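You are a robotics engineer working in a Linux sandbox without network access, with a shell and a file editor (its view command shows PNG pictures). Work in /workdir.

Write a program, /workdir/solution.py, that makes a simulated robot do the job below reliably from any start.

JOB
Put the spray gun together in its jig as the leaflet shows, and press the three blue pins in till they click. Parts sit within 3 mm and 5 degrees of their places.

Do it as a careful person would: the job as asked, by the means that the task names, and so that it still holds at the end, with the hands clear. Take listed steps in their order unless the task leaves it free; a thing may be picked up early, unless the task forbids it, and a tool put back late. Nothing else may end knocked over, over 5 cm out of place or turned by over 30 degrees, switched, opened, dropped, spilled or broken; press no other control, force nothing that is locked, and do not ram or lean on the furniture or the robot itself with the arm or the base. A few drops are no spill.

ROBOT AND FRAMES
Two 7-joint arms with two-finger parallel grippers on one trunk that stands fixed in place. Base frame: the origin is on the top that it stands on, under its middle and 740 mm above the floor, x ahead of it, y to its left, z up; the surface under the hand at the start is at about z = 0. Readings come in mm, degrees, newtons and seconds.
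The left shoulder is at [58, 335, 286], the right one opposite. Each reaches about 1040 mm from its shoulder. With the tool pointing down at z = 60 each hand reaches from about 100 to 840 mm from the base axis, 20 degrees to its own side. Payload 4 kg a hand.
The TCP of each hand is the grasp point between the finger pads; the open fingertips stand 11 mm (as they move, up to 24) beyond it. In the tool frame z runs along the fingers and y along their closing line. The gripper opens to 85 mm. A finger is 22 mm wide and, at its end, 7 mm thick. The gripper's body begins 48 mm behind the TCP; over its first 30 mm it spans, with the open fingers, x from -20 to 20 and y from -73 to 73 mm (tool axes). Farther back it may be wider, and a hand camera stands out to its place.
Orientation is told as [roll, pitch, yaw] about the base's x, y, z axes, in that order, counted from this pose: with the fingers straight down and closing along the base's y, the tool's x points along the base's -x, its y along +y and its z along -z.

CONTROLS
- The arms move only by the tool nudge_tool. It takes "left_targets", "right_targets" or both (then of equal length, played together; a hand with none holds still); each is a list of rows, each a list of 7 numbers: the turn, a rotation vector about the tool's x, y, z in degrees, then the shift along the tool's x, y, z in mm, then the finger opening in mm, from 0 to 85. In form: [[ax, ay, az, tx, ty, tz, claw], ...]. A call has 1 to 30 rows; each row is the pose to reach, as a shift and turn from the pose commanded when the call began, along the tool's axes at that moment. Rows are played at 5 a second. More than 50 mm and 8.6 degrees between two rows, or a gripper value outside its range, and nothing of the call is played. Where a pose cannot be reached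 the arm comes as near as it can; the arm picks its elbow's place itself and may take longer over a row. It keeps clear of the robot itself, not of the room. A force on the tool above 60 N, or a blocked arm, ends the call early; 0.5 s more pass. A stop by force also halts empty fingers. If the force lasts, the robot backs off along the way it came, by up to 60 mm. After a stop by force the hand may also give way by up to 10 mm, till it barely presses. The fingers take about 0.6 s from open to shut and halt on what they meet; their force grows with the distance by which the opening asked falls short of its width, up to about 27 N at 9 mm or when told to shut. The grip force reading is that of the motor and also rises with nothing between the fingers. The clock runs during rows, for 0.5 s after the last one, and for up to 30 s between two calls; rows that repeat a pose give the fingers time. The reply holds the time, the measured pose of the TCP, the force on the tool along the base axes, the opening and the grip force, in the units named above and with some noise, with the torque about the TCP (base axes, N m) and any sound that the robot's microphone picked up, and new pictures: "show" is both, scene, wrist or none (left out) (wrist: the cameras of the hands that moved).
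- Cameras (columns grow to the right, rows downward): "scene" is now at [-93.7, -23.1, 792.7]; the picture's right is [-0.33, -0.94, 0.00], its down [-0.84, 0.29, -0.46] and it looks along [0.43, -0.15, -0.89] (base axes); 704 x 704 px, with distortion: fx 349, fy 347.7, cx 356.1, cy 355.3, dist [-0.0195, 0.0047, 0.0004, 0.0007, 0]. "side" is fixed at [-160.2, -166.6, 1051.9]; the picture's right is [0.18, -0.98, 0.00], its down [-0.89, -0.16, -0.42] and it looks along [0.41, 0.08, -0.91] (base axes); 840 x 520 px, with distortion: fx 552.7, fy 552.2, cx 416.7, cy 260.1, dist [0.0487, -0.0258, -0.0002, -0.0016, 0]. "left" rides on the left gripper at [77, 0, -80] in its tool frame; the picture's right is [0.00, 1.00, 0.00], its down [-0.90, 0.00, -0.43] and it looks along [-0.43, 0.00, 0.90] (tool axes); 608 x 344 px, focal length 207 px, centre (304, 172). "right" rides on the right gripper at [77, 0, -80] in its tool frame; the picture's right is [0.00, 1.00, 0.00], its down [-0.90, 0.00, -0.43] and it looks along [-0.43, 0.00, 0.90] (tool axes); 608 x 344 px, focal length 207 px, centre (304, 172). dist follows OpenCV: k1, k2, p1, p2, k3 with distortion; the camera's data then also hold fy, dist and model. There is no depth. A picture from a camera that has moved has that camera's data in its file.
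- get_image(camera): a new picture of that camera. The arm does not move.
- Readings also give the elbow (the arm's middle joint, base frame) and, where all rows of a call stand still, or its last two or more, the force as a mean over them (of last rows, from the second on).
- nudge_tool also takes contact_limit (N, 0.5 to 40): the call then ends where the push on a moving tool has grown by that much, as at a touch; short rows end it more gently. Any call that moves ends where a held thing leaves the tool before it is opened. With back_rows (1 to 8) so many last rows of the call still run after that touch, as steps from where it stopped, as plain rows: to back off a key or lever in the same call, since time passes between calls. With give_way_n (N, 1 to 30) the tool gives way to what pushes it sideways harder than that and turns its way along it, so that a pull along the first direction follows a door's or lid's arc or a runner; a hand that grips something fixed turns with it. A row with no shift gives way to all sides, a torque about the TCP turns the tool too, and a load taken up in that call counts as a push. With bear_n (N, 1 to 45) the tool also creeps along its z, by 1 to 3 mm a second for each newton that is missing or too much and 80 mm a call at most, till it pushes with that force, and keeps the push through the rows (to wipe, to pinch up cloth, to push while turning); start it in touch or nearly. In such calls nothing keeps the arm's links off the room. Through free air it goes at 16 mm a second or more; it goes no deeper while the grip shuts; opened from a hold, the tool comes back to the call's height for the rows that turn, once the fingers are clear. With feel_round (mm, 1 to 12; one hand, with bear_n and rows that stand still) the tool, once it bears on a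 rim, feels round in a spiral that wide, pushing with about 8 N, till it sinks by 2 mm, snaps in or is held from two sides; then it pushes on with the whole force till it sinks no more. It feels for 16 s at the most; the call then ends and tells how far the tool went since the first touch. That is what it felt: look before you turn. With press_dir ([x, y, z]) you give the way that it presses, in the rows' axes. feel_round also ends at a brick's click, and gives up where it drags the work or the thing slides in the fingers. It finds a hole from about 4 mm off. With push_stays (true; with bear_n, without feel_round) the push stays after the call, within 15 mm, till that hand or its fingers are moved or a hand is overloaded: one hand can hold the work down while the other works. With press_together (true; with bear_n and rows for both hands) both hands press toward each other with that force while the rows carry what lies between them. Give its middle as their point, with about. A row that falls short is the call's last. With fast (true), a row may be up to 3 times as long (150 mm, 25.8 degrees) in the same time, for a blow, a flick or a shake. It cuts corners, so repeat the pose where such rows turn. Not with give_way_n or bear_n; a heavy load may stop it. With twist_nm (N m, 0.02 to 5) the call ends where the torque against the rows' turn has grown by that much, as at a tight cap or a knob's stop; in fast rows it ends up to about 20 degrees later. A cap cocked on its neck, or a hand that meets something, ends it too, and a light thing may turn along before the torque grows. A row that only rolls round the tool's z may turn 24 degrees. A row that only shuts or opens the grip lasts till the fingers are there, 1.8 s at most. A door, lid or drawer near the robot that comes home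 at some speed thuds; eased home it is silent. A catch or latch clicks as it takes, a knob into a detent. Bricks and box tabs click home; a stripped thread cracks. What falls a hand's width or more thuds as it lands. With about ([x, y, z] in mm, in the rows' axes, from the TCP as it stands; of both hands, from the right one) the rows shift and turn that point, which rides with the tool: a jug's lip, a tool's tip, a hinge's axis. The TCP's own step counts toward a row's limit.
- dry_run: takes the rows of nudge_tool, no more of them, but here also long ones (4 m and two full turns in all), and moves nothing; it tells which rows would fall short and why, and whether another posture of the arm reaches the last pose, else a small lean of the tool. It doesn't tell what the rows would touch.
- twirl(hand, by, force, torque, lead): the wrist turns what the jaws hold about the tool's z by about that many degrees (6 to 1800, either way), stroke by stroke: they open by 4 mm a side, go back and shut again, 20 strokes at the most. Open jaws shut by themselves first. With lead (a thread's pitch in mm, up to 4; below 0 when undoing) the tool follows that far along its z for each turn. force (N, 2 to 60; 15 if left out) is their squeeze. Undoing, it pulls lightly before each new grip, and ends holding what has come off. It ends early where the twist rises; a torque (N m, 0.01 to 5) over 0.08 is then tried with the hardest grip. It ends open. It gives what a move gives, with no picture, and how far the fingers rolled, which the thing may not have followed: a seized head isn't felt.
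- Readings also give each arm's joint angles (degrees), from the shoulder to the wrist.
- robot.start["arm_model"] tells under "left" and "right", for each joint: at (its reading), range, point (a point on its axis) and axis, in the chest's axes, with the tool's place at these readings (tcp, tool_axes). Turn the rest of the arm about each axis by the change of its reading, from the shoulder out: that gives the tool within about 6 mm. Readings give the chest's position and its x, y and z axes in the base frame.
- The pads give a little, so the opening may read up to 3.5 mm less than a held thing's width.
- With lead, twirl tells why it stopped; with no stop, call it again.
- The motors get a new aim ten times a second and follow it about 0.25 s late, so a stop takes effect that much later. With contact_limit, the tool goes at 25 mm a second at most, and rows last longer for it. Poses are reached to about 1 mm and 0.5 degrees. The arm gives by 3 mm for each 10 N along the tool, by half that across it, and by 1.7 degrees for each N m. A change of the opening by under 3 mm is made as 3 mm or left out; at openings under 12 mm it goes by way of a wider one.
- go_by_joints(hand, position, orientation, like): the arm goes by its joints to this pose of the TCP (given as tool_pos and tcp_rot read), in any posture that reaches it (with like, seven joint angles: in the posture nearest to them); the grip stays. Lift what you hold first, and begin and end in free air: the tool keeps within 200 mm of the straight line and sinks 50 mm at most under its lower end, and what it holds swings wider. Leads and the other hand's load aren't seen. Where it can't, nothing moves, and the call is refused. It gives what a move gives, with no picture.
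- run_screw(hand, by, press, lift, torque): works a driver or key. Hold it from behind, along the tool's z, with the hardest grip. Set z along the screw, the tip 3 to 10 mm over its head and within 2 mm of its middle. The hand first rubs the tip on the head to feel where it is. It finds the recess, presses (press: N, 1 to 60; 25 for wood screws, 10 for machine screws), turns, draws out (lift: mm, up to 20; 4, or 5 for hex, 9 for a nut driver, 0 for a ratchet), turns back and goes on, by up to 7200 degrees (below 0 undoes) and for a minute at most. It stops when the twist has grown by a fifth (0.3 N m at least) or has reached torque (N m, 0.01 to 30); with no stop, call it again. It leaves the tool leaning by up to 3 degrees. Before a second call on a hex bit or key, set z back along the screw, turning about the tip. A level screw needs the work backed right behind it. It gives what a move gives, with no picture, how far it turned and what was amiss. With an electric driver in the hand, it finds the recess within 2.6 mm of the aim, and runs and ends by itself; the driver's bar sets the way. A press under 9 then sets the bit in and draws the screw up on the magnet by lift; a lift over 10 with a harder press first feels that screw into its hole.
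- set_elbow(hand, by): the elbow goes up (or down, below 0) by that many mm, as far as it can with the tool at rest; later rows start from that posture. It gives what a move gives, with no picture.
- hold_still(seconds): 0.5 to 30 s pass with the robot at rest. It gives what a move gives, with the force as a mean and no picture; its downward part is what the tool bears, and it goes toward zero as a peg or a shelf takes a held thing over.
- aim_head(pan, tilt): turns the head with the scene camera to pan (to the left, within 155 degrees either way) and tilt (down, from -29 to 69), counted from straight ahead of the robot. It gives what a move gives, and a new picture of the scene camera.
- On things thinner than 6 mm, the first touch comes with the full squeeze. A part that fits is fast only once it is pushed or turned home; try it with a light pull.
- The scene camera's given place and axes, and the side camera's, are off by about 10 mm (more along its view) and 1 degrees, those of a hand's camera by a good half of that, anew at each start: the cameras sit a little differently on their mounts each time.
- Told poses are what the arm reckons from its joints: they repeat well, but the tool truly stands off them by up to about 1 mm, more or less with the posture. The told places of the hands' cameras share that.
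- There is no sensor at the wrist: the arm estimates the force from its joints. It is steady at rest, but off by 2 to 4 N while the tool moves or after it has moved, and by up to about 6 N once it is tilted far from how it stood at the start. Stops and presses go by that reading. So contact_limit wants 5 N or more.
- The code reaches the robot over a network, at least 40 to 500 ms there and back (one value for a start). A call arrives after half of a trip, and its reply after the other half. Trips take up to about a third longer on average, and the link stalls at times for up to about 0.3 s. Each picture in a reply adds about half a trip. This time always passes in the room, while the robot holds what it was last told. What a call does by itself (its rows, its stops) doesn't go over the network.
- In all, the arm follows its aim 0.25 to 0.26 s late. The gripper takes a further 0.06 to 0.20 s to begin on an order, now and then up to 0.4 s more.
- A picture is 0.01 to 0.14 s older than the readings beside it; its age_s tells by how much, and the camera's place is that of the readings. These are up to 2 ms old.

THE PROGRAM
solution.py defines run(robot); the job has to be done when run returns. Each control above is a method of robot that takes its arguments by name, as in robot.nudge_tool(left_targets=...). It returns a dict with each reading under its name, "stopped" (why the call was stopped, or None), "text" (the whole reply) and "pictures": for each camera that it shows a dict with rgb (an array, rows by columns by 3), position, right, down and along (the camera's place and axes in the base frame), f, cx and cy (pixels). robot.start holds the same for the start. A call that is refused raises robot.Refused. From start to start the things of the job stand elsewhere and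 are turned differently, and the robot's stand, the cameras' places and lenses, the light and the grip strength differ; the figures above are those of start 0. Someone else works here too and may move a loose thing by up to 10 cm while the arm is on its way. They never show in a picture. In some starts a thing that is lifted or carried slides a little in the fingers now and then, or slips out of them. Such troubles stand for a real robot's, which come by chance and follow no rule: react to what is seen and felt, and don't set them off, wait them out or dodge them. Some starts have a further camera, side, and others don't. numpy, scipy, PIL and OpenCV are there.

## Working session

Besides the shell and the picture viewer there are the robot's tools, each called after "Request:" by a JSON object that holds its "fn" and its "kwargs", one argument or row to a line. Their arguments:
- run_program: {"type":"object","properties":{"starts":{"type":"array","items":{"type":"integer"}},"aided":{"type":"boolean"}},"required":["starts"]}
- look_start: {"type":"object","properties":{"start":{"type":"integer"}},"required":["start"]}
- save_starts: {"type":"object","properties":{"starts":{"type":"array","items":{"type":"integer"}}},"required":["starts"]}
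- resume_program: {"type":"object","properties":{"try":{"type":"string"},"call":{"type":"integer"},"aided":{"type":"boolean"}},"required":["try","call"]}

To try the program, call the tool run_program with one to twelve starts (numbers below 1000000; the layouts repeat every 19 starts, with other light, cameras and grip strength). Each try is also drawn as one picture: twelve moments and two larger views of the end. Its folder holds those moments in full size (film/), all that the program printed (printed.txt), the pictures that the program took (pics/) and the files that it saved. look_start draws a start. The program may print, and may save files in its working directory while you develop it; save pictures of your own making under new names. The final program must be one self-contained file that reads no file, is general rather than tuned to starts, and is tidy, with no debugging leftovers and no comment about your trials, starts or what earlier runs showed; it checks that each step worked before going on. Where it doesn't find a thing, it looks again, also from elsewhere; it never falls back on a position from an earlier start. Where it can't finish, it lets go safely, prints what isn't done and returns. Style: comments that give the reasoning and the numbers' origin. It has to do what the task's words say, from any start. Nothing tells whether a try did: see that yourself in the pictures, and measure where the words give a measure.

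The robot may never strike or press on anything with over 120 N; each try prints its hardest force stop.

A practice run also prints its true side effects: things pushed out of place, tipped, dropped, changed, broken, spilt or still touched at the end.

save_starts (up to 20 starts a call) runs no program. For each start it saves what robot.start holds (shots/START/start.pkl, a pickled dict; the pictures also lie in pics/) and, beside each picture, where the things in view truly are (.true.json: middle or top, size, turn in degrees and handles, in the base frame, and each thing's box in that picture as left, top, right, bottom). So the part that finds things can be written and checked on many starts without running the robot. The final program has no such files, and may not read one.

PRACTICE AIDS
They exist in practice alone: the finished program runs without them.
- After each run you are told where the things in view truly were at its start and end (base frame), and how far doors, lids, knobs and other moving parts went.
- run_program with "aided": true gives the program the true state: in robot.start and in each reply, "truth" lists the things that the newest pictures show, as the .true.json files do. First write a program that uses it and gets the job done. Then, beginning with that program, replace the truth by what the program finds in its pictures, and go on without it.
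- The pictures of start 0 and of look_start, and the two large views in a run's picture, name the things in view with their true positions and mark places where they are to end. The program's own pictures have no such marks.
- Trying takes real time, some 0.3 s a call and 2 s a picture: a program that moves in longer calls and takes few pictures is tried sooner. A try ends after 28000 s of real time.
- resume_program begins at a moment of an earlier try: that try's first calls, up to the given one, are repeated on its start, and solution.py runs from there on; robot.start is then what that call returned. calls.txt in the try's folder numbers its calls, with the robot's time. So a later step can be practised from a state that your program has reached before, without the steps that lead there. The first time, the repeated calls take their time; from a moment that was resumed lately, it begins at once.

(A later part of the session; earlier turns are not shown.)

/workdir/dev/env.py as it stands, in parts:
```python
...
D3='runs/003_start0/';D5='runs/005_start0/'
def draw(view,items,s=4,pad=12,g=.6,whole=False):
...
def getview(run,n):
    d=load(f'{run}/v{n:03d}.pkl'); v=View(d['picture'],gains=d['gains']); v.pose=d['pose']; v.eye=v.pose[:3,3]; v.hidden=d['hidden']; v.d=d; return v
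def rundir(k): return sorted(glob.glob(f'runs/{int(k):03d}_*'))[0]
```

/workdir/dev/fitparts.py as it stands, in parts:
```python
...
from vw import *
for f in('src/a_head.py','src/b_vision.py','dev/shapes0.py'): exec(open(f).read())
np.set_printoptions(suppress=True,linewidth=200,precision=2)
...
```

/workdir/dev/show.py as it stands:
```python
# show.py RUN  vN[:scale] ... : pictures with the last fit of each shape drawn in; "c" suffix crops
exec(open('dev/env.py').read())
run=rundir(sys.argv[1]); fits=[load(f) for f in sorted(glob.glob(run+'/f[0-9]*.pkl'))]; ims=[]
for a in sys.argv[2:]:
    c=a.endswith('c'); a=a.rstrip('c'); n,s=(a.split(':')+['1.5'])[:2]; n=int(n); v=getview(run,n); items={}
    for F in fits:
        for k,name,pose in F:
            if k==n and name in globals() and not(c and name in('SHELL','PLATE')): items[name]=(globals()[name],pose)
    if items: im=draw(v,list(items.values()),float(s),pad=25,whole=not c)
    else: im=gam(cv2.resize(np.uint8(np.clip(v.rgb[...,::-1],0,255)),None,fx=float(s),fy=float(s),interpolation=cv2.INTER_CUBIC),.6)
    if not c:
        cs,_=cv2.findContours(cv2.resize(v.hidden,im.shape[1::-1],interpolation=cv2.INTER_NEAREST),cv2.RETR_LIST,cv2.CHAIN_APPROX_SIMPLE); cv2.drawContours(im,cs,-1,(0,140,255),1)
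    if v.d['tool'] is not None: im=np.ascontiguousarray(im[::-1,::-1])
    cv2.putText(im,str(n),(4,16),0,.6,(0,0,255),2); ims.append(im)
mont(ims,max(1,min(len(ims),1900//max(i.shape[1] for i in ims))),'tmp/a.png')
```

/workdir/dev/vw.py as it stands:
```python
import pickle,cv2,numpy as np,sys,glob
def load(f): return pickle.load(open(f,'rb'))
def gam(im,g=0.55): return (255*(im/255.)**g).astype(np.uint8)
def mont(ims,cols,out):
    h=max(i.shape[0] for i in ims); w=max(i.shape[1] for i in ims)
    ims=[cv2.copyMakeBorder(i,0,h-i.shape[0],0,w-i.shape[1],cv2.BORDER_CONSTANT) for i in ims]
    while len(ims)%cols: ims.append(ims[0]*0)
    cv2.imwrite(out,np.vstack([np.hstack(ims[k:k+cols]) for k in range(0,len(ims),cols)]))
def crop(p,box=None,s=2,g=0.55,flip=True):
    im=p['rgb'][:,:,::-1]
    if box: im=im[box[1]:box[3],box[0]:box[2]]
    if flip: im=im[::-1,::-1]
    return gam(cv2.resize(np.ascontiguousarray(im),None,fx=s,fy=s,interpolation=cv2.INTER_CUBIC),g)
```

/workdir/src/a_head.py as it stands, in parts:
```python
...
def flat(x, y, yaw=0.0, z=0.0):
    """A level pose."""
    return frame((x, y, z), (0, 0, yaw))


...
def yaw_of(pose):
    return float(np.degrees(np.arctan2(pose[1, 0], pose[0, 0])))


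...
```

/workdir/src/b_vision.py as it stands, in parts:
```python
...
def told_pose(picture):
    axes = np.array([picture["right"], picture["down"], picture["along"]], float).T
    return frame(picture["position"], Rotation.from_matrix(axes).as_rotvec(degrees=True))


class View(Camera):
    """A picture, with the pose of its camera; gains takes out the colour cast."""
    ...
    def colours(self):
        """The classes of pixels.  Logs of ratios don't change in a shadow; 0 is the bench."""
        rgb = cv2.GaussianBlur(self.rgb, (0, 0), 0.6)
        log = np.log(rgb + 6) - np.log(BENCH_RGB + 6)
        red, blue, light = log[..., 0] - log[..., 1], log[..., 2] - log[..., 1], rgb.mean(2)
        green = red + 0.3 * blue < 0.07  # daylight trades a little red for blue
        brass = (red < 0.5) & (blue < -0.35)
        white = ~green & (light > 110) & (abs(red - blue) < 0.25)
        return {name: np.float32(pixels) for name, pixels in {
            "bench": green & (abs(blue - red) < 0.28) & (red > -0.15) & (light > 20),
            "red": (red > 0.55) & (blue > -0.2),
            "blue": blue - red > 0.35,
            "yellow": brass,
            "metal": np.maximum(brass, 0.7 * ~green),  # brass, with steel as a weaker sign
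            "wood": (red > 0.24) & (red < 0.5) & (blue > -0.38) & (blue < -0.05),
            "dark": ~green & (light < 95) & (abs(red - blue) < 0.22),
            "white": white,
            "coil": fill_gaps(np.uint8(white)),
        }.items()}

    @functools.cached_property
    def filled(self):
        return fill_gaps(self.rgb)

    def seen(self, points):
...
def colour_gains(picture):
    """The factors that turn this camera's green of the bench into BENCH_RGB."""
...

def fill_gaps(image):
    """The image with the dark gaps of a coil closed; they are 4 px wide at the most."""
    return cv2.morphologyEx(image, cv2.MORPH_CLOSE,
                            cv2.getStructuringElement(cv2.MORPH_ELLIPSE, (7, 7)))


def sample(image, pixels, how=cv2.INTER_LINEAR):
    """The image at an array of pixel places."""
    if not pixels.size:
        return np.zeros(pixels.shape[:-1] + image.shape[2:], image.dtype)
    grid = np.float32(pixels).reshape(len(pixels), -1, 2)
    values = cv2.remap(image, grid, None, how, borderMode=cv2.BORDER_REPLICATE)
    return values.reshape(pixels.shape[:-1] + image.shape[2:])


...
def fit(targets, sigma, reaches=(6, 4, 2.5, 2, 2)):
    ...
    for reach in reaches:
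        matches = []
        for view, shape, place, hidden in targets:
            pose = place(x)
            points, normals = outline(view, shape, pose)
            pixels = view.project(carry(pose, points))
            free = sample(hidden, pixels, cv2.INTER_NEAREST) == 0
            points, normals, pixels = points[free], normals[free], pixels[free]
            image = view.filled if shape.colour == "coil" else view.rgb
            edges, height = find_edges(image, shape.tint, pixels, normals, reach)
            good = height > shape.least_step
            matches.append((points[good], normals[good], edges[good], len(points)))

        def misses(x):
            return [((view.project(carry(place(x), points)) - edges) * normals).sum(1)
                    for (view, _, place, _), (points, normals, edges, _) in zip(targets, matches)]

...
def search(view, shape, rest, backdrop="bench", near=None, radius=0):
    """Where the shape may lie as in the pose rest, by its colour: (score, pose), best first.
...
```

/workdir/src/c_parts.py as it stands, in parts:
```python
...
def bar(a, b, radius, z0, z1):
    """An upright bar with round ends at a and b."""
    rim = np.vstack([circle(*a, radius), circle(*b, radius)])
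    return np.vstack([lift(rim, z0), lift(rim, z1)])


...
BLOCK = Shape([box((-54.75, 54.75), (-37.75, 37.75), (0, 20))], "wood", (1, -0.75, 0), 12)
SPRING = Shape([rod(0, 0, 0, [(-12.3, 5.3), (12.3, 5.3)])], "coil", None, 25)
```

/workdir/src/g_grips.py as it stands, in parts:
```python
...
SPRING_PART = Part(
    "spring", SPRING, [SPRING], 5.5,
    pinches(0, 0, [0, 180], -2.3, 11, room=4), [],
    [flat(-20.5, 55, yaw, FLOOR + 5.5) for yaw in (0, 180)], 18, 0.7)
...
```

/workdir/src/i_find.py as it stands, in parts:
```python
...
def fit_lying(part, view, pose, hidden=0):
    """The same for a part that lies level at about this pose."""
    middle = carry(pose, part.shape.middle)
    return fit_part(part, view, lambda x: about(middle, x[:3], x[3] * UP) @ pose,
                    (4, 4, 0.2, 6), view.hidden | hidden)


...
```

```bash
cd /workdir && cut -c1-210 runs/007_start0/printed.txt | head -150
```

```text
  fit v2 ['SHELL'] [ 1.   -5.45  5.58  0.01] [144] [0.93]
jig (366.11,-176.28,0.01|[ -0.   -0.  -90.4])
  #3 19s l go_by (172.3,639.7,340.1|-20.1,[ 0.1 -0.2]) gap 85.1/0 like-dev 9 q[-136, 18, -85, 96, 18, 82, -110] 
  #4 21s r go_by (395.6,-193.1,154.4|-30.3,[-0.2 25.2]) gap 85.1/0 like-dev 1 q[-14, 37, -35, 99, 2, 67, 130] 
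  fit v5 ['SHELL'] [ 2.97 -3.63  6.4   0.05] [337] [0.69]
  #6 25s r go_by (363.7,-163.4,95.1|90.0,[ 0.1 24.9]) gap 85.1/0 like-dev 3 q[2, 67, -80, 108, 64, 99, 165] 
  #8 35s r go_by (374.4,-191.8,91.0|210.2,[ 0.1 -5. ]) gap 85.1/0 like-dev 1 q[10, 29, -19, 118, 15, 40, -9] 
  #10 41s r go_by (363.9,-231.5,114.9|269.7,[-0.2 25.1]) gap 85.1/0 like-dev 2 q[-47, 36, -56, 129, 8, 28, 79] 
  fit v5 ['SHELL', 'PLATE', 'SHELL'] [ 1.23  1.61  3.84 -0.26 -0.11  0.48 -0.24  1.53 -0.61  0.13  0.11  0.04  0.18 -0.17 -0.05 -0.01  0.02 -0.02 -0.24  0.02 -0.27  0.06 -0.08  0.    0.23  0.18 -0.01 -0.04  0.0
mount (1.23,1.61,3.84|[-0.3 -0.1  0.5]) jig (365.08,-197.59,0.00|[ -0.   -0.  -90.2])
===== safety catch 43
  #12 49s r go_by (195.4,-140.1,73.2|0.0,[-0.1 24.8]) gap 85.1/0 like-dev 2 q[9, 37, -37, 128, 7, 41, 131] 
  fit v13 ['CATCH'] [ 0.1   0.43  0.03 -2.28] [63] [0.97]
  #14 62s r go_by (259.4,-570.7,298.3|73.6,[0.  3.7]) gap 85.1/0 like-dev 8 q[-121, 19, -92, 106, 23, 75, -84] 
  #15 64s r go_by (172.6,-640.2,340.5|19.8,[-0.  -0.1]) gap 85.1/0 like-dev 8 q[-136, 18, -85, 96, 18, 83, -112] 
  #16 68s l go_by (282.7,213.8,242.2|192.7,[-0.1 13. ]) gap 85.1/0 like-dev 8 q[-74, 15, -124, 128, 29, 58, -78] 
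  #17 76s l go_by (382.3,-168.8,155.2|60.3,[ 0.2 25. ]) gap 85.1/0 like-dev 2 q[29, 46, -30, 79, -4, 51, 73] 
  #19 81s l go_by (352.5,-184.9,121.1|128.6,[ 0.3 25.1]) gap 85.1/0 like-dev 1 q[74, 36, 17, 101, -16, 20, 3] 
  #20 86s l go_by (330.7,-197.4,94.3|179.7,[-0.1 25. ]) gap 85.1/0 like-dev 1 q[96, 51, 39, 84, -8, 44, -66] 
  #22 91s l go_by (365.2,-209.0,91.0|270.0,[-0.  10.1]) gap 85.1/0 like-dev 2 q[67, 61, 13, 47, -6, 81, -148] 
  #24 107s l go_by (367.7,-199.2,119.6|-29.7,[0.1 9.9]) gap 85.1/0 like-dev 2 q[53, 59, -13, 48, 6, 83, 148] 
  fit v18 ['SHELL', 'PLATE', 'SHELL'] [ 4.7  -5.8  -7.12 -0.42  0.05  0.31 -0.01 -0.21  0.22  0.12  0.09  0.08  0.05 -0.04  0.09 -0.01  0.02  0.01  0.09 -0.07 -0.09  0.02 -0.02 -0.03 -0.21 -0.09 -0.12 -0.01  0.
  #26 121s l go_by (152.8,-138.6,79.6|201.6,[-0.2 -0.1]) gap 85.1/0 like-dev 1 q[97, 41, 29, 99, -26, 48, -78] 
  fit v27 ['CATCH'] [-0.32 -0.37 -0.01  0.22] [63] [0.98]
  #28 125s l nudge (152.1,-139.3,34.5|202.0,[-0.3 -0.1]) gap 18.9/0 F[-1.4, -2.4, -2.0] 
  #29 127s l nudge (152.1,-139.5,34.8|202.0,[-0.2 -0.1]) gap 8.9/27 F[-1.7, -2.7, -1.9] 
  #30 129s l nudge (152.7,-139.3,82.3|202.0,[-0.2 -0.1]) gap 8.9/27 F[-4.0, -1.9, -0.9] 
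  #31 138s l go_by (278.9,-213.5,82.5|45.0,[ 0.2 -0.2]) gap 8.9/27 like-dev 3 q[73, 50, 10, 73, -9, 59, 73] 
  #32 140s l go_by (306.1,-229.6,83.0|10.1,[ 0.2 -0. ]) gap 8.9/27 like-dev 1 q[60, 54, -14, 65, 12, 63, 96] 
  fit v33 ['CATCH'] [ 0.25 -0.01  0.02 -0.27 -0.78  0.53] [46] [0.93]
  fit v33 ['SHELL'] [-0.14 -0.2  -0.    0.25] [189] [0.92]
  #34 144s l nudge (306.8,-228.8,45.1|10.6,[-0.4  0.7]) gap 8.9/27 F[-1.7, -0.7, -0.3] 
  #35 146s l nudge (306.8,-228.8,45.1|10.6,[-0.4  0.7]) gap 14.8/0 F[-1.7, -0.7, -0.2] 
  #36 148s l nudge (306.6,-228.8,89.8|10.7,[-0.4  0.5]) gap 85.1/0 F[-1.9, 0.9, -0.2] 
  fit v37 ['SHELL'] [ 0.36 -0.75  0.    0.38] [315] [0.87]
  fit v37 ['CATCH'] [ 0.56  0.33 -0.    0.84] [62] [0.9]
safety catch sits (-0.16,0.67,-0.00|[0.  0.  0.8]) 0.9032258064516129
   TRUTH safety catch [297.0, -226.0, 19.0] -90.0 {'tilt': 2, 'foot_top_z': [9.0, 30.0]}
   TRUTH trigger [322.0, 221.0, 10.0] 88.0 {'tilt': 0, 'foot_top_z': [0.0, 19.0]}
   TRUTH gun valve [471.0, 55.0, 10.0] -91.0 {'tilt': 0, 'foot_top_z': [0.0, 19.0]}
   TRUTH gun cover [264.0, -448.0, 7.0] 7.0 {'tilt': 0, 'foot_top_z': [0.0, 14.0]}
   TRUTH trigger spring [507.0, 132.0, 25.0] -95.0 {'tilt': 0, 'foot_top_z': [20.0, 31.0]}
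   TRUTH gun shell [364.0, -199.0, 20.0] -90.0 {'tilt': 0, 'foot_top_z': [6.0, 34.0]}
===== trigger 142
  #38 154s l go_by (353.7,249.0,127.0|30.2,[-0.1 25.1]) gap 85.1/0 like-dev 1 q[-12, 31, -19, 111, -6, 60, 147] 
  fit v39 ['TRIGGER'] [-0.45  0.67  0.01 -0.15] [129] [0.99]
  #40 157s l go_by (309.2,217.7,74.2|-8.3,[-0.  14.9]) gap 85.1/0 like-dev 2 q[-6, 36, -37, 122, 22, 45, 142] 
  fit v41 ['TRIGGER'] [ 0.12  0.22  0.04 -0.11] [161] [0.92]
  #42 162s l nudge (305.0,219.2,29.7|-8.2,[ 0.  14.9]) gap 23.7/0 F[-2.0, -0.7, -0.8] 
  #43 163s l nudge (305.0,219.2,29.8|-8.2,[ 0.  14.8]) gap 12.6/26 F[-2.0, -0.9, -0.7] 
  #44 165s l nudge (304.6,219.1,78.2|-8.2,[ 0.  14.8]) gap 12.6/27 F[-1.5, -1.7, -0.8] 
  #45 169s l go_by (328.5,68.4,78.0|58.1,[ 0.1 14.7]) gap 12.6/27 like-dev 1 q[7, 36, -35, 119, 10, 30, 77] 
  #46 173s l go_by (340.0,-7.2,77.6|91.0,[-0. 15.]) gap 12.6/27 like-dev 1 q[18, 36, -34, 117, 25, 22, 22] 
  #47 175s l go_by (345.7,-44.1,77.5|107.8,[ 0.  14.9]) gap 12.6/27 like-dev 0 q[36, 34, -18, 114, 13, 20, 11] 
  #48 176s l go_by (351.8,-81.9,77.6|124.2,[-0.  14.9]) gap 12.6/27 like-dev 1 q[54, 35, -1, 109, 0, 21, 1] 
  #49 178s l go_by (357.8,-120.3,78.2|140.6,[-0.3 14.8]) gap 12.6/27 like-dev 2 q[69, 39, 15, 102, -9, 27, -12] 
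  #50 180s l go_by (370.0,-195.2,77.9|173.9,[ 0.1 14.8]) gap 12.6/27 like-dev 1 q[80, 50, 26, 79, -10, 46, -51] 
  fit v51 ['TRIGGER'] [ 0.19 -0.02 -0.4  -1.02  0.61  1.26] [87] [1.]
  fit v51 ['SHELL'] [0.32 0.44 0.05 0.57] [294] [0.89]
  #52 185s l nudge (370.5,-195.9,40.1|175.6,[-0.9 14.4]) gap 12.6/27 F[-2.0, -0.4, 2.4] 
  #53 186s l nudge (370.5,-196.1,39.5|175.6,[-0.9 14.3]) gap 18.5/0 F[-0.7, -1.0, 0.9] 
  #54 189s l nudge (365.9,-195.3,83.9|175.6,[-0.7 14.4]) gap 85.1/0 F[-0.1, 0.9, -1.1] 
  fit v55 ['SHELL'] [-0.23  0.07 -0.08  0.4 ] [359] [0.85]
  fit v55 ['TRIGGER'] [-0.45 -0.48  0.02 -0.05] [160] [0.9]
trigger sits (0.52,-0.45,0.02|[ 0.  0. -0.]) 0.9
   TRUTH safety catch [297.0, -226.0, 19.0] -90.0 {'tilt': 2, 'foot_top_z': [9.0, 30.0]}
   TRUTH trigger [354.0, -199.0, 20.0] -90.0 {'tilt': 0, 'foot_top_z': [10.0, 29.0]}
   TRUTH gun valve [471.0, 55.0, 10.0] -91.0 {'tilt': 0, 'foot_top_z': [0.0, 19.0]}
   TRUTH gun cover [264.0, -448.0, 7.0] 7.0 {'tilt': 0, 'foot_top_z': [0.0, 14.0]}
   TRUTH trigger spring [507.0, 132.0, 25.0] -95.0 {'tilt': 0, 'foot_top_z': [20.0, 31.0]}
   TRUTH gun shell [364.0, -199.0, 20.0] -90.0 {'tilt': 0, 'foot_top_z': [6.0, 34.0]}
===== spring 190
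  #56 195s l go_by (437.3,111.4,126.8|210.0,[-0.2 40.2]) gap 85.1/0 like-dev 2 q[82, 36, 36, 119, 40, 31, -119] 
  fit v57 ['BLOCK'] [0.92 0.92 1.07] [133] [0.99]
  fit v57 ['SPRING'] [ 1.62 -1.22  0.   -5.56] [23] [0.43]
  fit v57 ['SPRING'] [-3.59  0.15 -0.    7.34] [25] [0.36]
  #58 206s l go_by (304.9,376.2,233.2|185.2,[-0.4 19.8]) gap 85.1/0 like-dev 6 q[104, 27, 149, 140, -34, 53, 59] 
  #59 211s l go_by (172.8,639.7,339.7|160.1,[-0.2  0.2]) gap 85.1/0 like-dev 7 q[8, 14, 96, 99, -14, 82, 110] 
  #66 224s l go_by (258.2,207.7,191.2|154.8,[-0.2 13. ]) gap 85.1/0 like-dev 7 q[117, 40, 132, 143, -43, 64, 64] 
  #67 229s l go_by (326.4,-137.4,72.2|150.2,[-0.2 23.8]) gap 85.1/0 like-dev 3 q[97, 44, 43, 109, -42, 20, -1] 
  #68 230s l go_by (334.2,-180.5,57.6|149.8,[-0.3 25. ]) gap 85.1/0 like-dev 1 q[96, 49, 41, 102, -40, 22, -6] 
  fit v69 ['SPRING'] [  8.51   0.92   0.   -15.  ] [37] [0.38]
  #70 234s l go_by (400.1,-82.5,57.8|150.1,[ 0.3 24.9]) gap 85.1/0 like-dev 4 q[84, 44, 40, 114, -70, 17, 37] 
  fit v71 ['SPRING'] [-4.03 -3.3  -0.01 -6.26] [38] [0.37]
  fit v71 ['SPRING'] [-4.07 -2.23  0.01 -0.34] [41] [0.41]
  fit v71 ['SPRING'] [-2.76  0.99  0.   -2.06] [41] [0.34]
  #72 241s l go_by (280.0,300.2,207.0|155.1,[ 0.1 11.8]) gap 84.7/0 like-dev 7 q[94, 35, 135, 140, -38, 67, 87] 
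  #73 246s l go_by (172.1,640.1,340.4|159.9,[0.1 0.2]) gap 85.1/0 like-dev 6 q[7, 14, 95, 99, -14, 83, 111] 
  #74 254s r go_by (447.3,-269.7,57.5|60.0,[ 0.1 25. ]) gap 85.1/0 like-dev 2 q[22, 44, 2, 98, 17, 58, -152] 
  fit v75 ['SPRING'] [ 0.4  -1.42 -0.01  5.1 ] [44] [0.52]
  fit v75 ['SPRING'] [-0.41  1.26  0.   -1.34] [43] [0.4]
  fit v75 ['SPRING'] [-2.79 -0.01  0.01 -3.  ] [46] [0.48]
  #76 260s r go_by (172.5,-640.4,340.2|19.9,[-0.1  0.1]) gap 85.1/0 like-dev 6 q[7, 17, 99, 99, -17, 84, -66] 
  #77 264s l go_by (512.9,205.1,196.8|117.9,[-0.1 24. ]) gap 85.1/0 like-dev 3 q[32, 24, 41, 110, -50, 53, 99] 
  #78 268s l go_by (239.5,-237.3,101.2|90.1,[ 0.  40.1]) gap 85.1/0 like-dev 1 q[76, 39, 17, 114, -112, 28, 129] 
  fit v79 ['SPRING'] [-0.43  1.94 -0.   -4.35] [25] [0.52]
  #80 272s l go_by (257.4,-69.6,57.2|60.3,[ 0.1 24.9]) gap 85.1/0 like-dev 2 q[58, 37, 14, 118, -65, 36, 130] 
  fit v81 ['SPRING'] [0.69 1.13 0.   2.22] [41] [0.49]
  #82 275s l go_by (498.6,-57.3,99.2|80.0,[-0.1 34.9]) gap 84.7/0 like-dev 3 q[31, 46, 11, 92, -58, 51, 118] 
  #83 277s l go_by (620.2,-51.1,46.2|90.1,[ 0.2 40. ]) gap 85.1/0 like-dev 3 q[22, 60, 9, 74, -63, 52, 115] 
  #85 281s l go_by (269.6,117.3,107.2|29.9,[ 0. 25.]) gap 85.1/0 like-dev 2 q[23, 28, -2, 122, -26, 49, 146] 
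  #86 282s l go_by (269.9,117.7,57.0|30.0,[ 0.1 25.1]) gap 84.7/0 like-dev 2 q[23, 35, -2, 124, -30, 41, 152] 
  #88 285s l go_by (459.6,117.8,57.2|29.9,[ 0.1 25.1]) gap 85.1/0 like-dev 1 q[16, 49, 1, 87, -20, 64, 147] 
  fit v89 ['BLOCK'] [-4.27 -0.15  1.43] [146] [0.97]
  fit v89 ['SPRING'] [ 0.52 -2.72  0.01 -0.69] [40] [0.1]
  fit v89 ['SPRING'] [ 2.74  4.19 -0.   -2.54] [40] [0.32]
  #90 291s l go_by (589.7,117.0,107.2|149.8,[ 0.  24.7]) gap 85.1/0 like-dev 4 q[39, 37, 29, 106, -58, 26, 61] 
  #91 293s l go_by (589.9,116.9,57.4|150.1,[ 0.1 25.1]) gap 85.1/0 like-dev 1 q[30, 41, 15, 108, -65, 16, 71] 
  fit v92 ['BLOCK'] [ 0.03 -1.58  0.95] [80] [0.01]
  fit v92 ['SPRING'] [ 1.14  1.68 -0.    6.53] [40] [0.3]
  fit v92 ['SPRING'] [-0.09 -5.22  0.   -9.73] [38] [0.18]
  fit v92 ['SPRING'] [-3.47  1.63  0.    3.11] [37] [0.14]
  #93 299s l go_by (284.3,500.4,264.5|157.4,[-0.1  6.8]) gap 85.1/0 like-dev 8 q[48, 19, 116, 120, -26, 71, 100] 
  #94 302s l go_by (172.4,640.0,340.4|160.0,[-0.2  0.3]) gap 85.1/0 like-dev 7 q[8, 14, 96, 99, -14, 82, 110] 
  #95 312s r go_by (589.2,-554.0,101.1|239.9,[-0.1 40. ]) gap 85.1/0 like-dev 2 q[-37, 54, 11, 75, -50, 73, 129] 
  #97 316s r go_by (400.1,-517.2,57.9|210.0,[-0.2 24.9]) gap 85.1/0 like-dev 1 q[-48, 34, 0, 126, -61, 28, 136] 
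  #99 319s r go_by (381.5,-517.5,107.9|227.1,[-0.2 25.2]) gap 85.1/0 like-dev 2 q[-52, 29, -2, 120, -38, 42, 128] 
  #100 323s r go_by (269.9,-517.3,107.5|-30.1,[ 0.1 24.8]) gap 85.1/0 like-dev 1 q[-69, 42, -47, 110, 29, 68, 156] 
  #101 324s r go_by (270.0,-517.1,57.2|-30.0,[ 0.1 24.9]) gap 85.1/0 like-dev 1 q[-67, 48, -43, 112, 33, 62, 153] 
  fit v102 ['SPRING'] [-0.6   1.42  0.   -1.25] [42] [0.5]
  #103 328s r go_by (66.9,-529.4,107.1|-59.8,[ 0.1 24.8]) gap 85.1/0 like-dev 2 q[-115, 37, -53, 127, 33, 62, 157] 
  #104 330s r go_by (66.8,-529.7,56.4|-59.8,[ 0.1 25. ]) gap 85.1/0 like-dev 2 q[-110, 44, -46, 129, 41, 55, 151] 
  #106 333s r go_by (184.6,-442.9,113.4|-25.4,[ 0.1 33.6]) gap 85.1/0 like-dev 2 q[-69, 40, -50, 125, 27, 67, 152] 
  #107 338s r go_by (137.9,-239.2,127.9|42.6,[-0.1 50.8]) gap 85.1/0 like-dev 2 q[14, 48, -45, 122, 16, 74, 147] 
  #108 339s r go_by (92.8,-224.8,81.6|60.2,[ 0.1 55.1]) gap 85.1/0 like-dev 2 q[36, 57, -39, 122, 19, 68, 146] 
  #110 351s r go_by (226.2,-574.3,314.1|24.2,[-0.1  5.4]) gap 85.1/0 like-dev 5 q[24, 32, 114, 107, -24, 85, -61] 
  #111 353s r go_by (173.0,-640.4,340.2|20.2,[-0.  -0.1]) gap 85.1/0 like-dev 6 q[6, 17, 98, 99, -17, 84, -66] 
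  #112 356s l go_by (416.6,184.1,173.2|65.8,[-0.1 14.9]) gap 85.1/0 like-dev 4 q[39, 25, 38, 110, -33, 61, 131] 
  #113 359s l go_by (84.3,-100.0,56.7|-0.0,[-0.3 25. ]) gap 85.1/0 like-dev 1 q[80, 42, 15, 105, -43, 53, 145] 
  fit v114 ['SPRING'] [-3.18  0.93  0.01 -1.97] [26] [0.46]
  #115 368s l go_by (428.0,355.9,220.5|196.8,[ 0.1 10.4]) gap 85.1/0 like-dev 4 q[56, 13, 70, 118, -16, 47, 5] 
  #116 372s l go_by (173.0,640.0,339.7|-20.1,[ 0.2 -0. ]) gap 85.1/0 like-dev 6 q[7, 17, 99, 99, -17, 83, -65] 
  #117 379s r go_by (419.9,-193.8,176.2|217.1,[ 0.  14.5]) gap 85.1/0 like-dev 2 q[65, 18, 61, 124, -37, 40, 57] 
  #118 384s r go_by (84.6,100.4,57.8|-0.1,[ 0.2 24.8]) gap 85.1/0 like-dev 4 q[77, 42, 10, 105, -40, 51, 141] 
  #120 387s r go_by (126.9,100.3,59.5|-12.1,[ 0.1 27.1]) gap 85.1/0 like-dev 2 q[54, 43, -12, 105, -27, 42, 125] 
  #121 389s r go_by (169.9,100.5,60.4|-23.9,[ 0.  28.7]) gap 85.1/0 like-dev 3 q[36, 46, -30, 106, -12, 36, 107] 
  #122 391s r go_by (254.7,100.6,64.1|-48.1,[ 0.2 32.8]) gap 85.1/0 like-dev 2 q[12, 56, -52, 108, 18, 27, 69] 
  #123 398s r go_by (424.9,99.8,70.3|264.1,[-0.  40.6]) gap 85.1/0 like-dev 2 q[-3, 63, -60, 112, 98, 16, -35] 
  #124 401s r go_by (510.5,100.0,73.7|240.2,[ 0.1 45.1]) gap 85.1/0 like-dev 3 q[-2, 66, -61, 111, 133, 31, -83] 
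  #125 403s r go_by (595.9,100.3,77.2|215.8,[-0.1 49. ]) gap 85.1/0 like-dev 2 q[10, 62, -50, 104, 136, 42, -111] 
  #126 405s r go_by (680.6,100.1,80.9|191.8,[-0.1 52.9]) gap 85.1/0 like-dev 1 q[31, 59, -24, 87, 116, 43, -125] 
  #127 407s r go_by (723.5,100.2,82.1|180.0,[ 0.1 55.2]) gap 85.1/0 like-dev 1 q[41, 63, -10, 72, 96, 43, -120] 
  #129 415s r go_by (176.2,216.5,100.3|106.7,[ 0.2 -6. ]) gap 85.1/0 like-dev 1 q[92, 44, 28, 86, -29, 52, -128] 
  #130 417s r go_by (91.4,234.5,103.5|95.8,[ -0.3 -15.4]) gap 85.1/0 like-dev 1 q[104, 40, 30, 97, -38, 37, -138] 
  #131 418s r go_by (49.7,243.8,104.7|90.3,[ -0.2 -19.9]) gap 85.1/0 like-dev 1 q[111, 39, 31, 101, -41, 30, -146] 
MISHAP the arm finds no free way
taken
   REFUSED nudge_tool {'right_targets': [[0.0, 0.0, 0.0, 0.0, 0.0, 0.0, 93.1], [0.0, 0.0, 0.0, -3.0781812899310235, -5.071918366285087e-32, -8.457233587073176, 93.1], [0.0, 0.0, 0.0, -6.156362579862047, -1.0143
Traceback (most recent call last):
```

```bash
cd /workdir && sed -i "s/v=View(d\['picture'\],gains=d\['gains'\]); v.pose=d\['pose'\]; v.eye=v.pose\[:3,3\];/v=View(d['picture'],d['pose'],d['gains']); v.number=n;/" dev/env.py && python3 dev/show.py 7 27 33 37 51 55 57
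```

```text
(no output)
```

View /workdir/tmp/a.png

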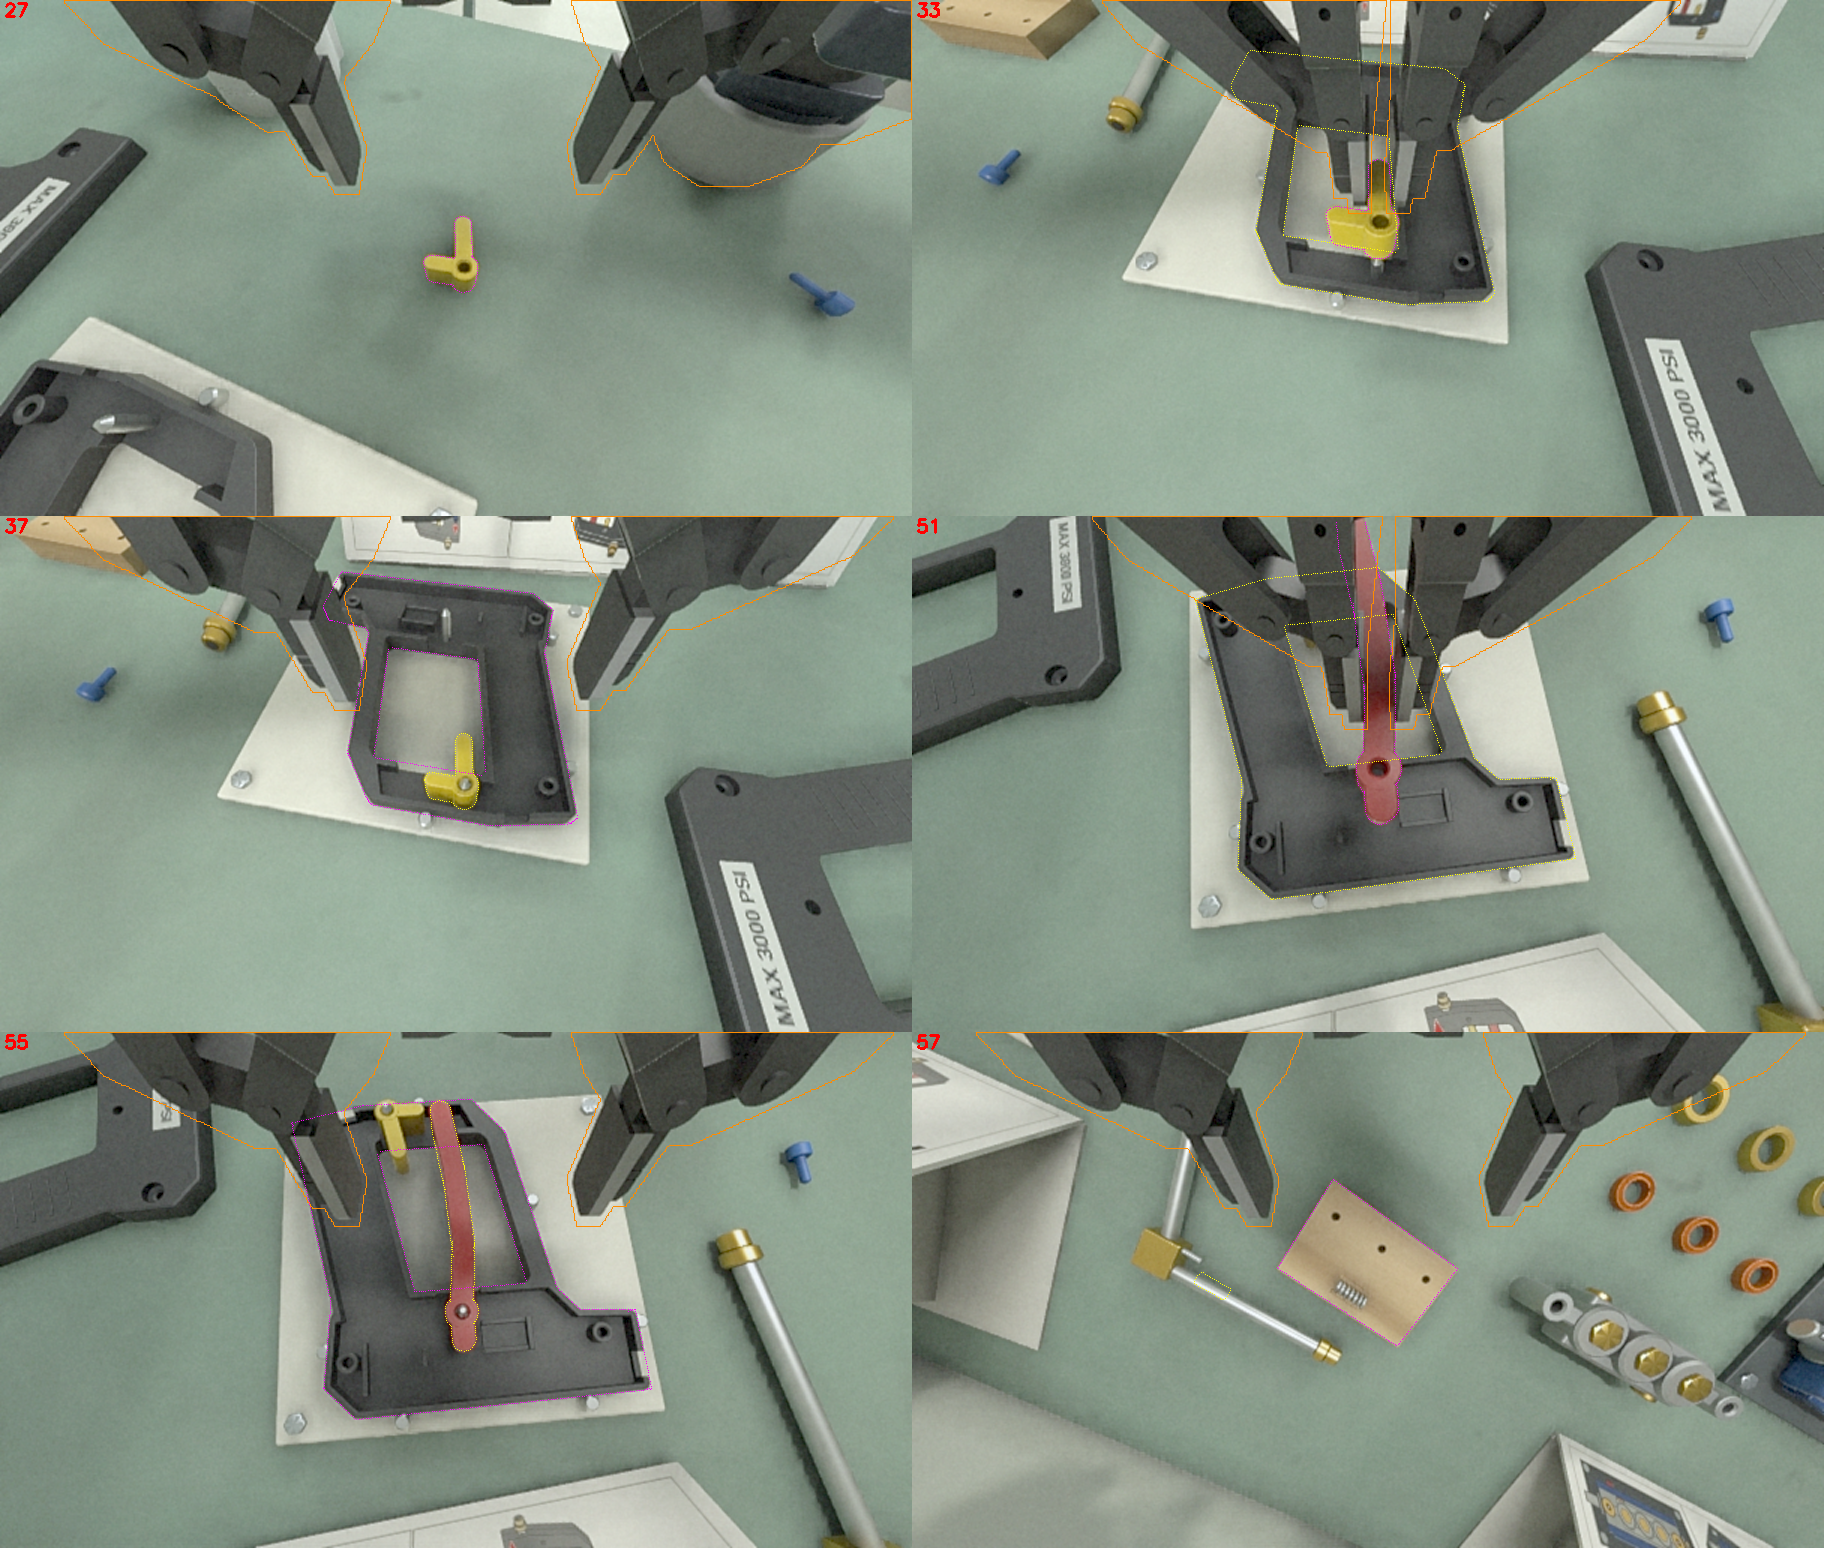

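```bash
cd /workdir && python3 - <<'EOF'
def sub(f,a,b,n=1):
    s=open(f).read(); assert a in s,(f,a); open(f,'w').write(s.replace(a,b,n))
s=open('src/b_vision.py').read()
i=s.index('def fill_gaps'); j=s.index('def sample(')
s=s[:i]+s[j:]
open('src/b_vision.py','w').write(s)
sub('src/b_vision.py','''        white = ~green & (light > 110) & (abs(red - blue) < 0.25)
''','''        steel = ~green & (light > 85) & (abs(red - blue) < 0.33)
''')
sub('src/b_vision.py','''            "white": white,
            "coil": fill_gaps(np.uint8(white)),
''','''            "white": ~green & (light > 110) & (abs(red - blue) < 0.25),
            # The gaps between a spring's turns are 4 px wide at the most.
            "coil": cv2.morphologyEx(np.uint8(steel), cv2.MORPH_CLOSE, np.ones((5, 5))),
''')
sub('src/b_vision.py','''    def filled(self):
        return fill_gaps(self.rgb)
''','''    def coils(self):
        """A picture in which a spring is a plain bright bar."""
        return np.dstack([100 * cv2.GaussianBlur(self.colours["coil"], (0, 0), 1.0)] * 3)
''')
sub('src/b_vision.py','view.filled if','view.coils if')
sub('src/c_parts.py','"coil", None, 25)','"coil", (1, 0, 0), 15)')
EOF
cat > dev/t_spr.py <<'EOF'
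exec(open('dev/env.py').read())
st=load('shots/0/start.pkl'); g=colour_gains(st['pictures']['right'])
views=[]
for f in sorted(glob.glob(D3+'spring*.pkl')+glob.glob(D5+'spring*.pkl')):
    d=load(f); views.append(View(d,told_pose(d)@M0,g))
views+=[getview(rundir(7),n) for n in (57,89,92,39)]
ims=[]
for v in views:
    F=search(v,SPRING,flat(0,0,0,25.5),None,np.array([508.,133,25]),30)
    if not F: print('none'); continue
    p,sh=fit_lying(SPRING_PART,v,F[0][1]); print(round(F[0][0],2),p[:3,3],round(yaw_of(p)%180,1),round(sh,2))
    a=draw(v,[(SPRING,p)],5,pad=10); rgb=v.rgb; v.rgb=v.coils*2; b=draw(v,[(SPRING,p)],5,pad=10); ims.append(np.vstack([a,b]))
mont(ims,7,'tmp/a.png')
EOF
python3 dev/t_spr.py
```

```text
0.75 [511.59 129.81  25.49] 82.2 0.53
0.7 [512.63 129.79  25.5 ] 89.8 0.4
0.74 [517.02 128.87  25.5 ] 83.2 0.49
0.67 [505.07 124.9   25.5 ] 82.3 0.42
0.7 [512.65 136.11  25.5 ] 84.6 0.42
0.7 [509.58 131.46  25.5 ] 84.4 0.42
0.65 [509.68 130.75  25.5 ] 84.3 0.5
0.74 [510.45 134.95  25.51] 85.0 0.42
0.76 [508.74 131.53  25.49] 79.7 0.51
0.79 [508.57 130.95  25.49] 85.4 0.71
0.59 [508.81 131.96  25.5 ] 86.8 0.54
0.38 [509.35 134.77  25.5 ] 86.6 0.28
0.21 [505.01 112.63  25.5 ] 113.3 0.2
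0.29 [518.87 120.41  25.5 ] 165.0 0.35
```

View /workdir/tmp/a.png

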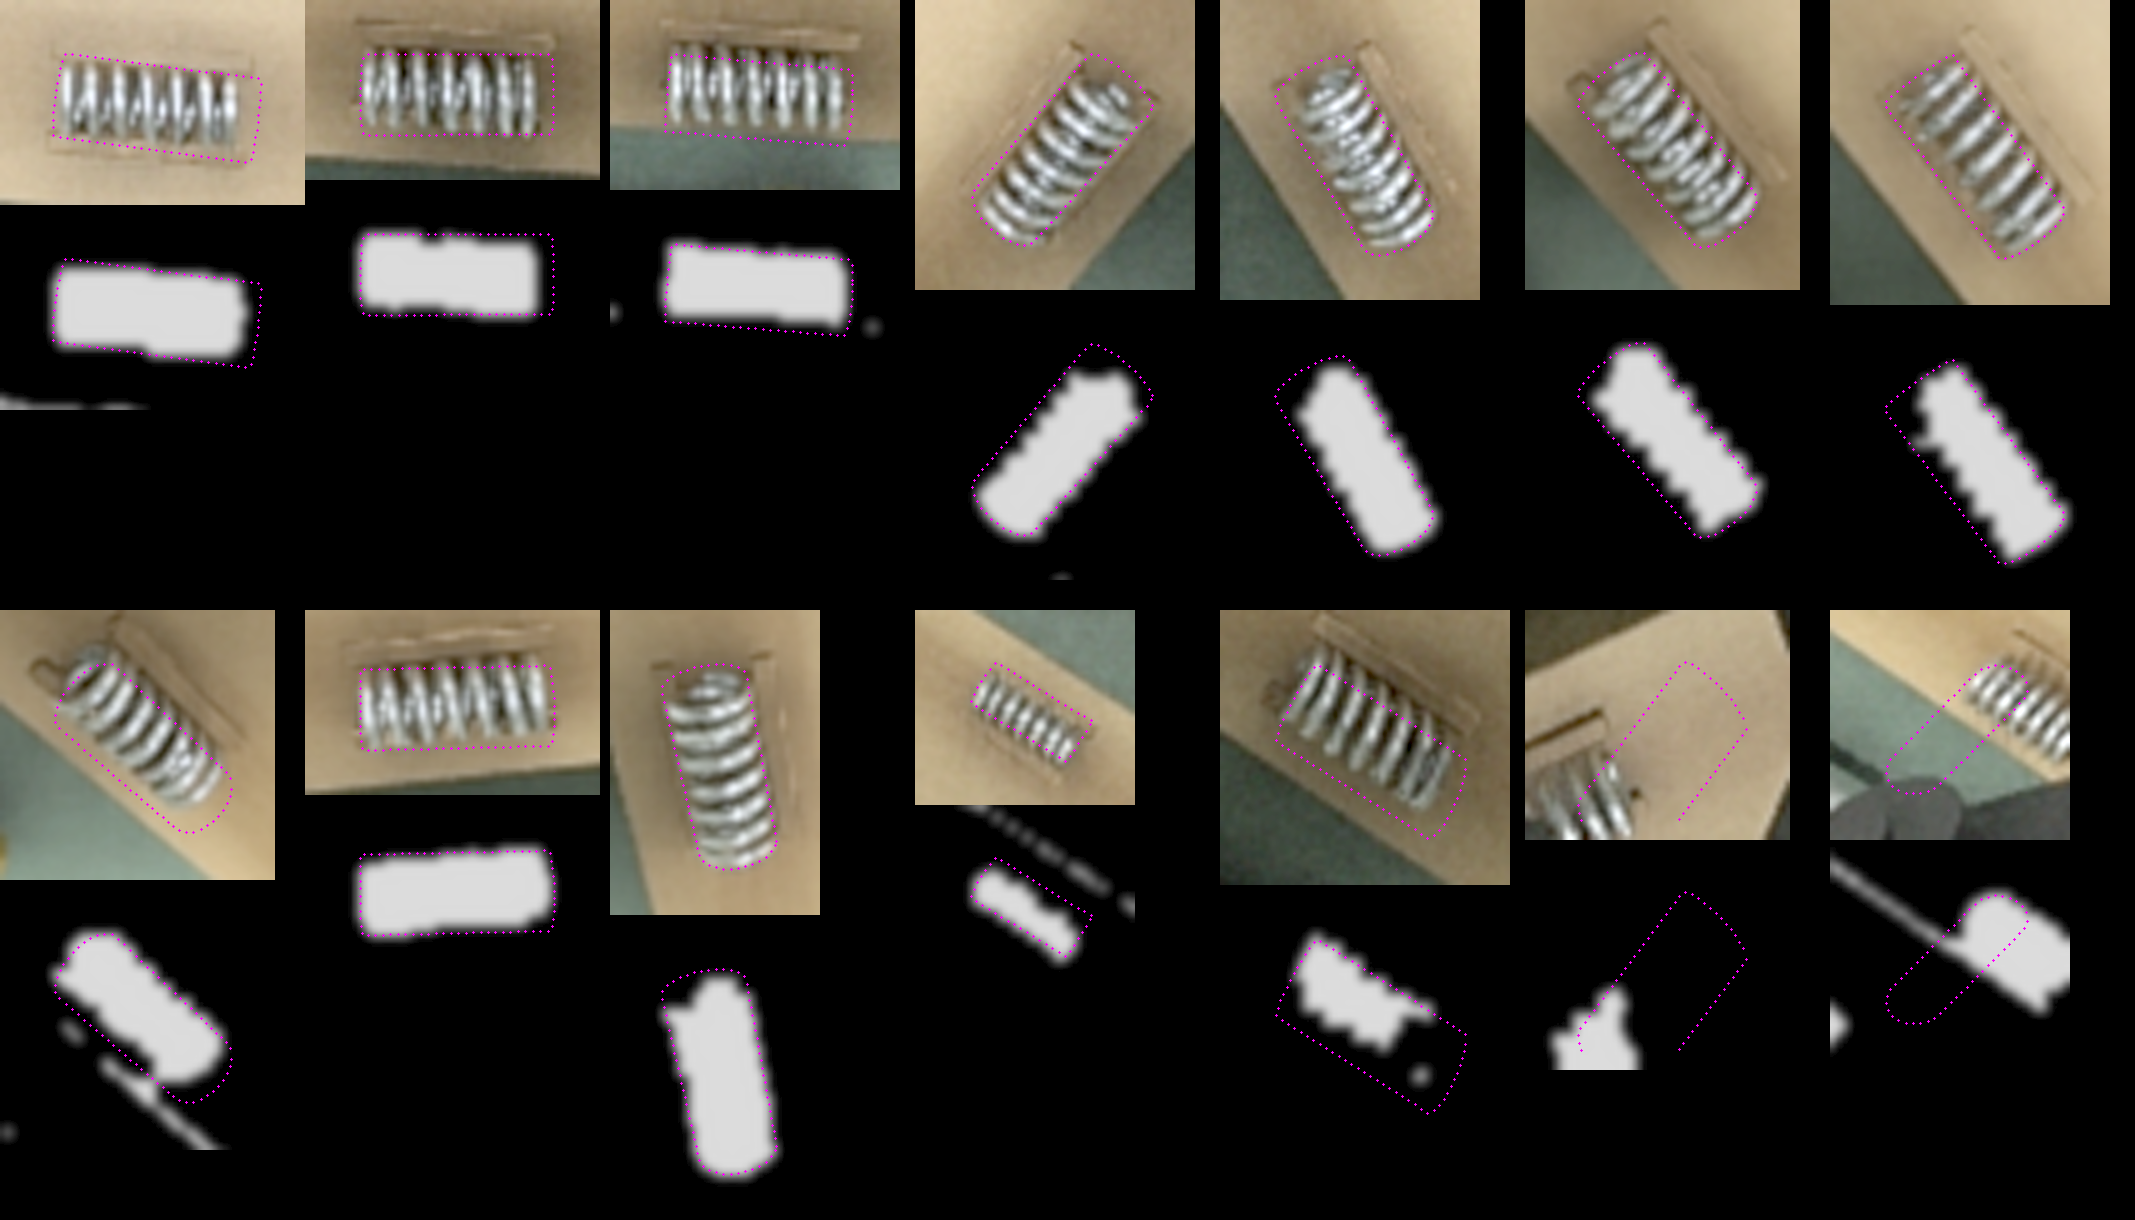

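```bash
cd /workdir && cat > dev/t_spr.py <<'EOF'
exec(open('dev/env.py').read())
st=load('shots/0/start.pkl'); g=colour_gains(st['pictures']['right'])
views=[]
for f in sorted(glob.glob(D5+'spring*.pkl')):
    d=load(f); views.append(View(d,told_pose(d)@M0,g))
views+=[getview(rundir(7),n) for n in (57,89,92,39)]
def disc(k): return cv2.getStructuringElement(cv2.MORPH_ELLIPSE,(k,k))
ims=[]
for v in views:
    b=np.log(cv2.GaussianBlur(v.rgb[...,2],(0,0),.5)+10)
    th=cv2.morphologyEx(b,cv2.MORPH_TOPHAT,disc(7))
    c=cv2.morphologyEx(th,cv2.MORPH_CLOSE,disc(7))
    c=cv2.morphologyEx(c,cv2.MORPH_OPEN,disc(5))
    im=np.uint8(np.clip(v.rgb[...,::-1],0,255))
    ims.append(np.hstack([im,np.dstack([np.uint8(np.clip(c*400,0,255))]*2+[np.uint8((c>.2)*255)])])[:, :])
mont([cv2.resize(i,None,fx=.8,fy=.8,interpolation=cv2.INTER_AREA) for i in ims],2,'tmp/a.png')
EOF
python3 dev/t_spr.py
```

```text
(no output)
```

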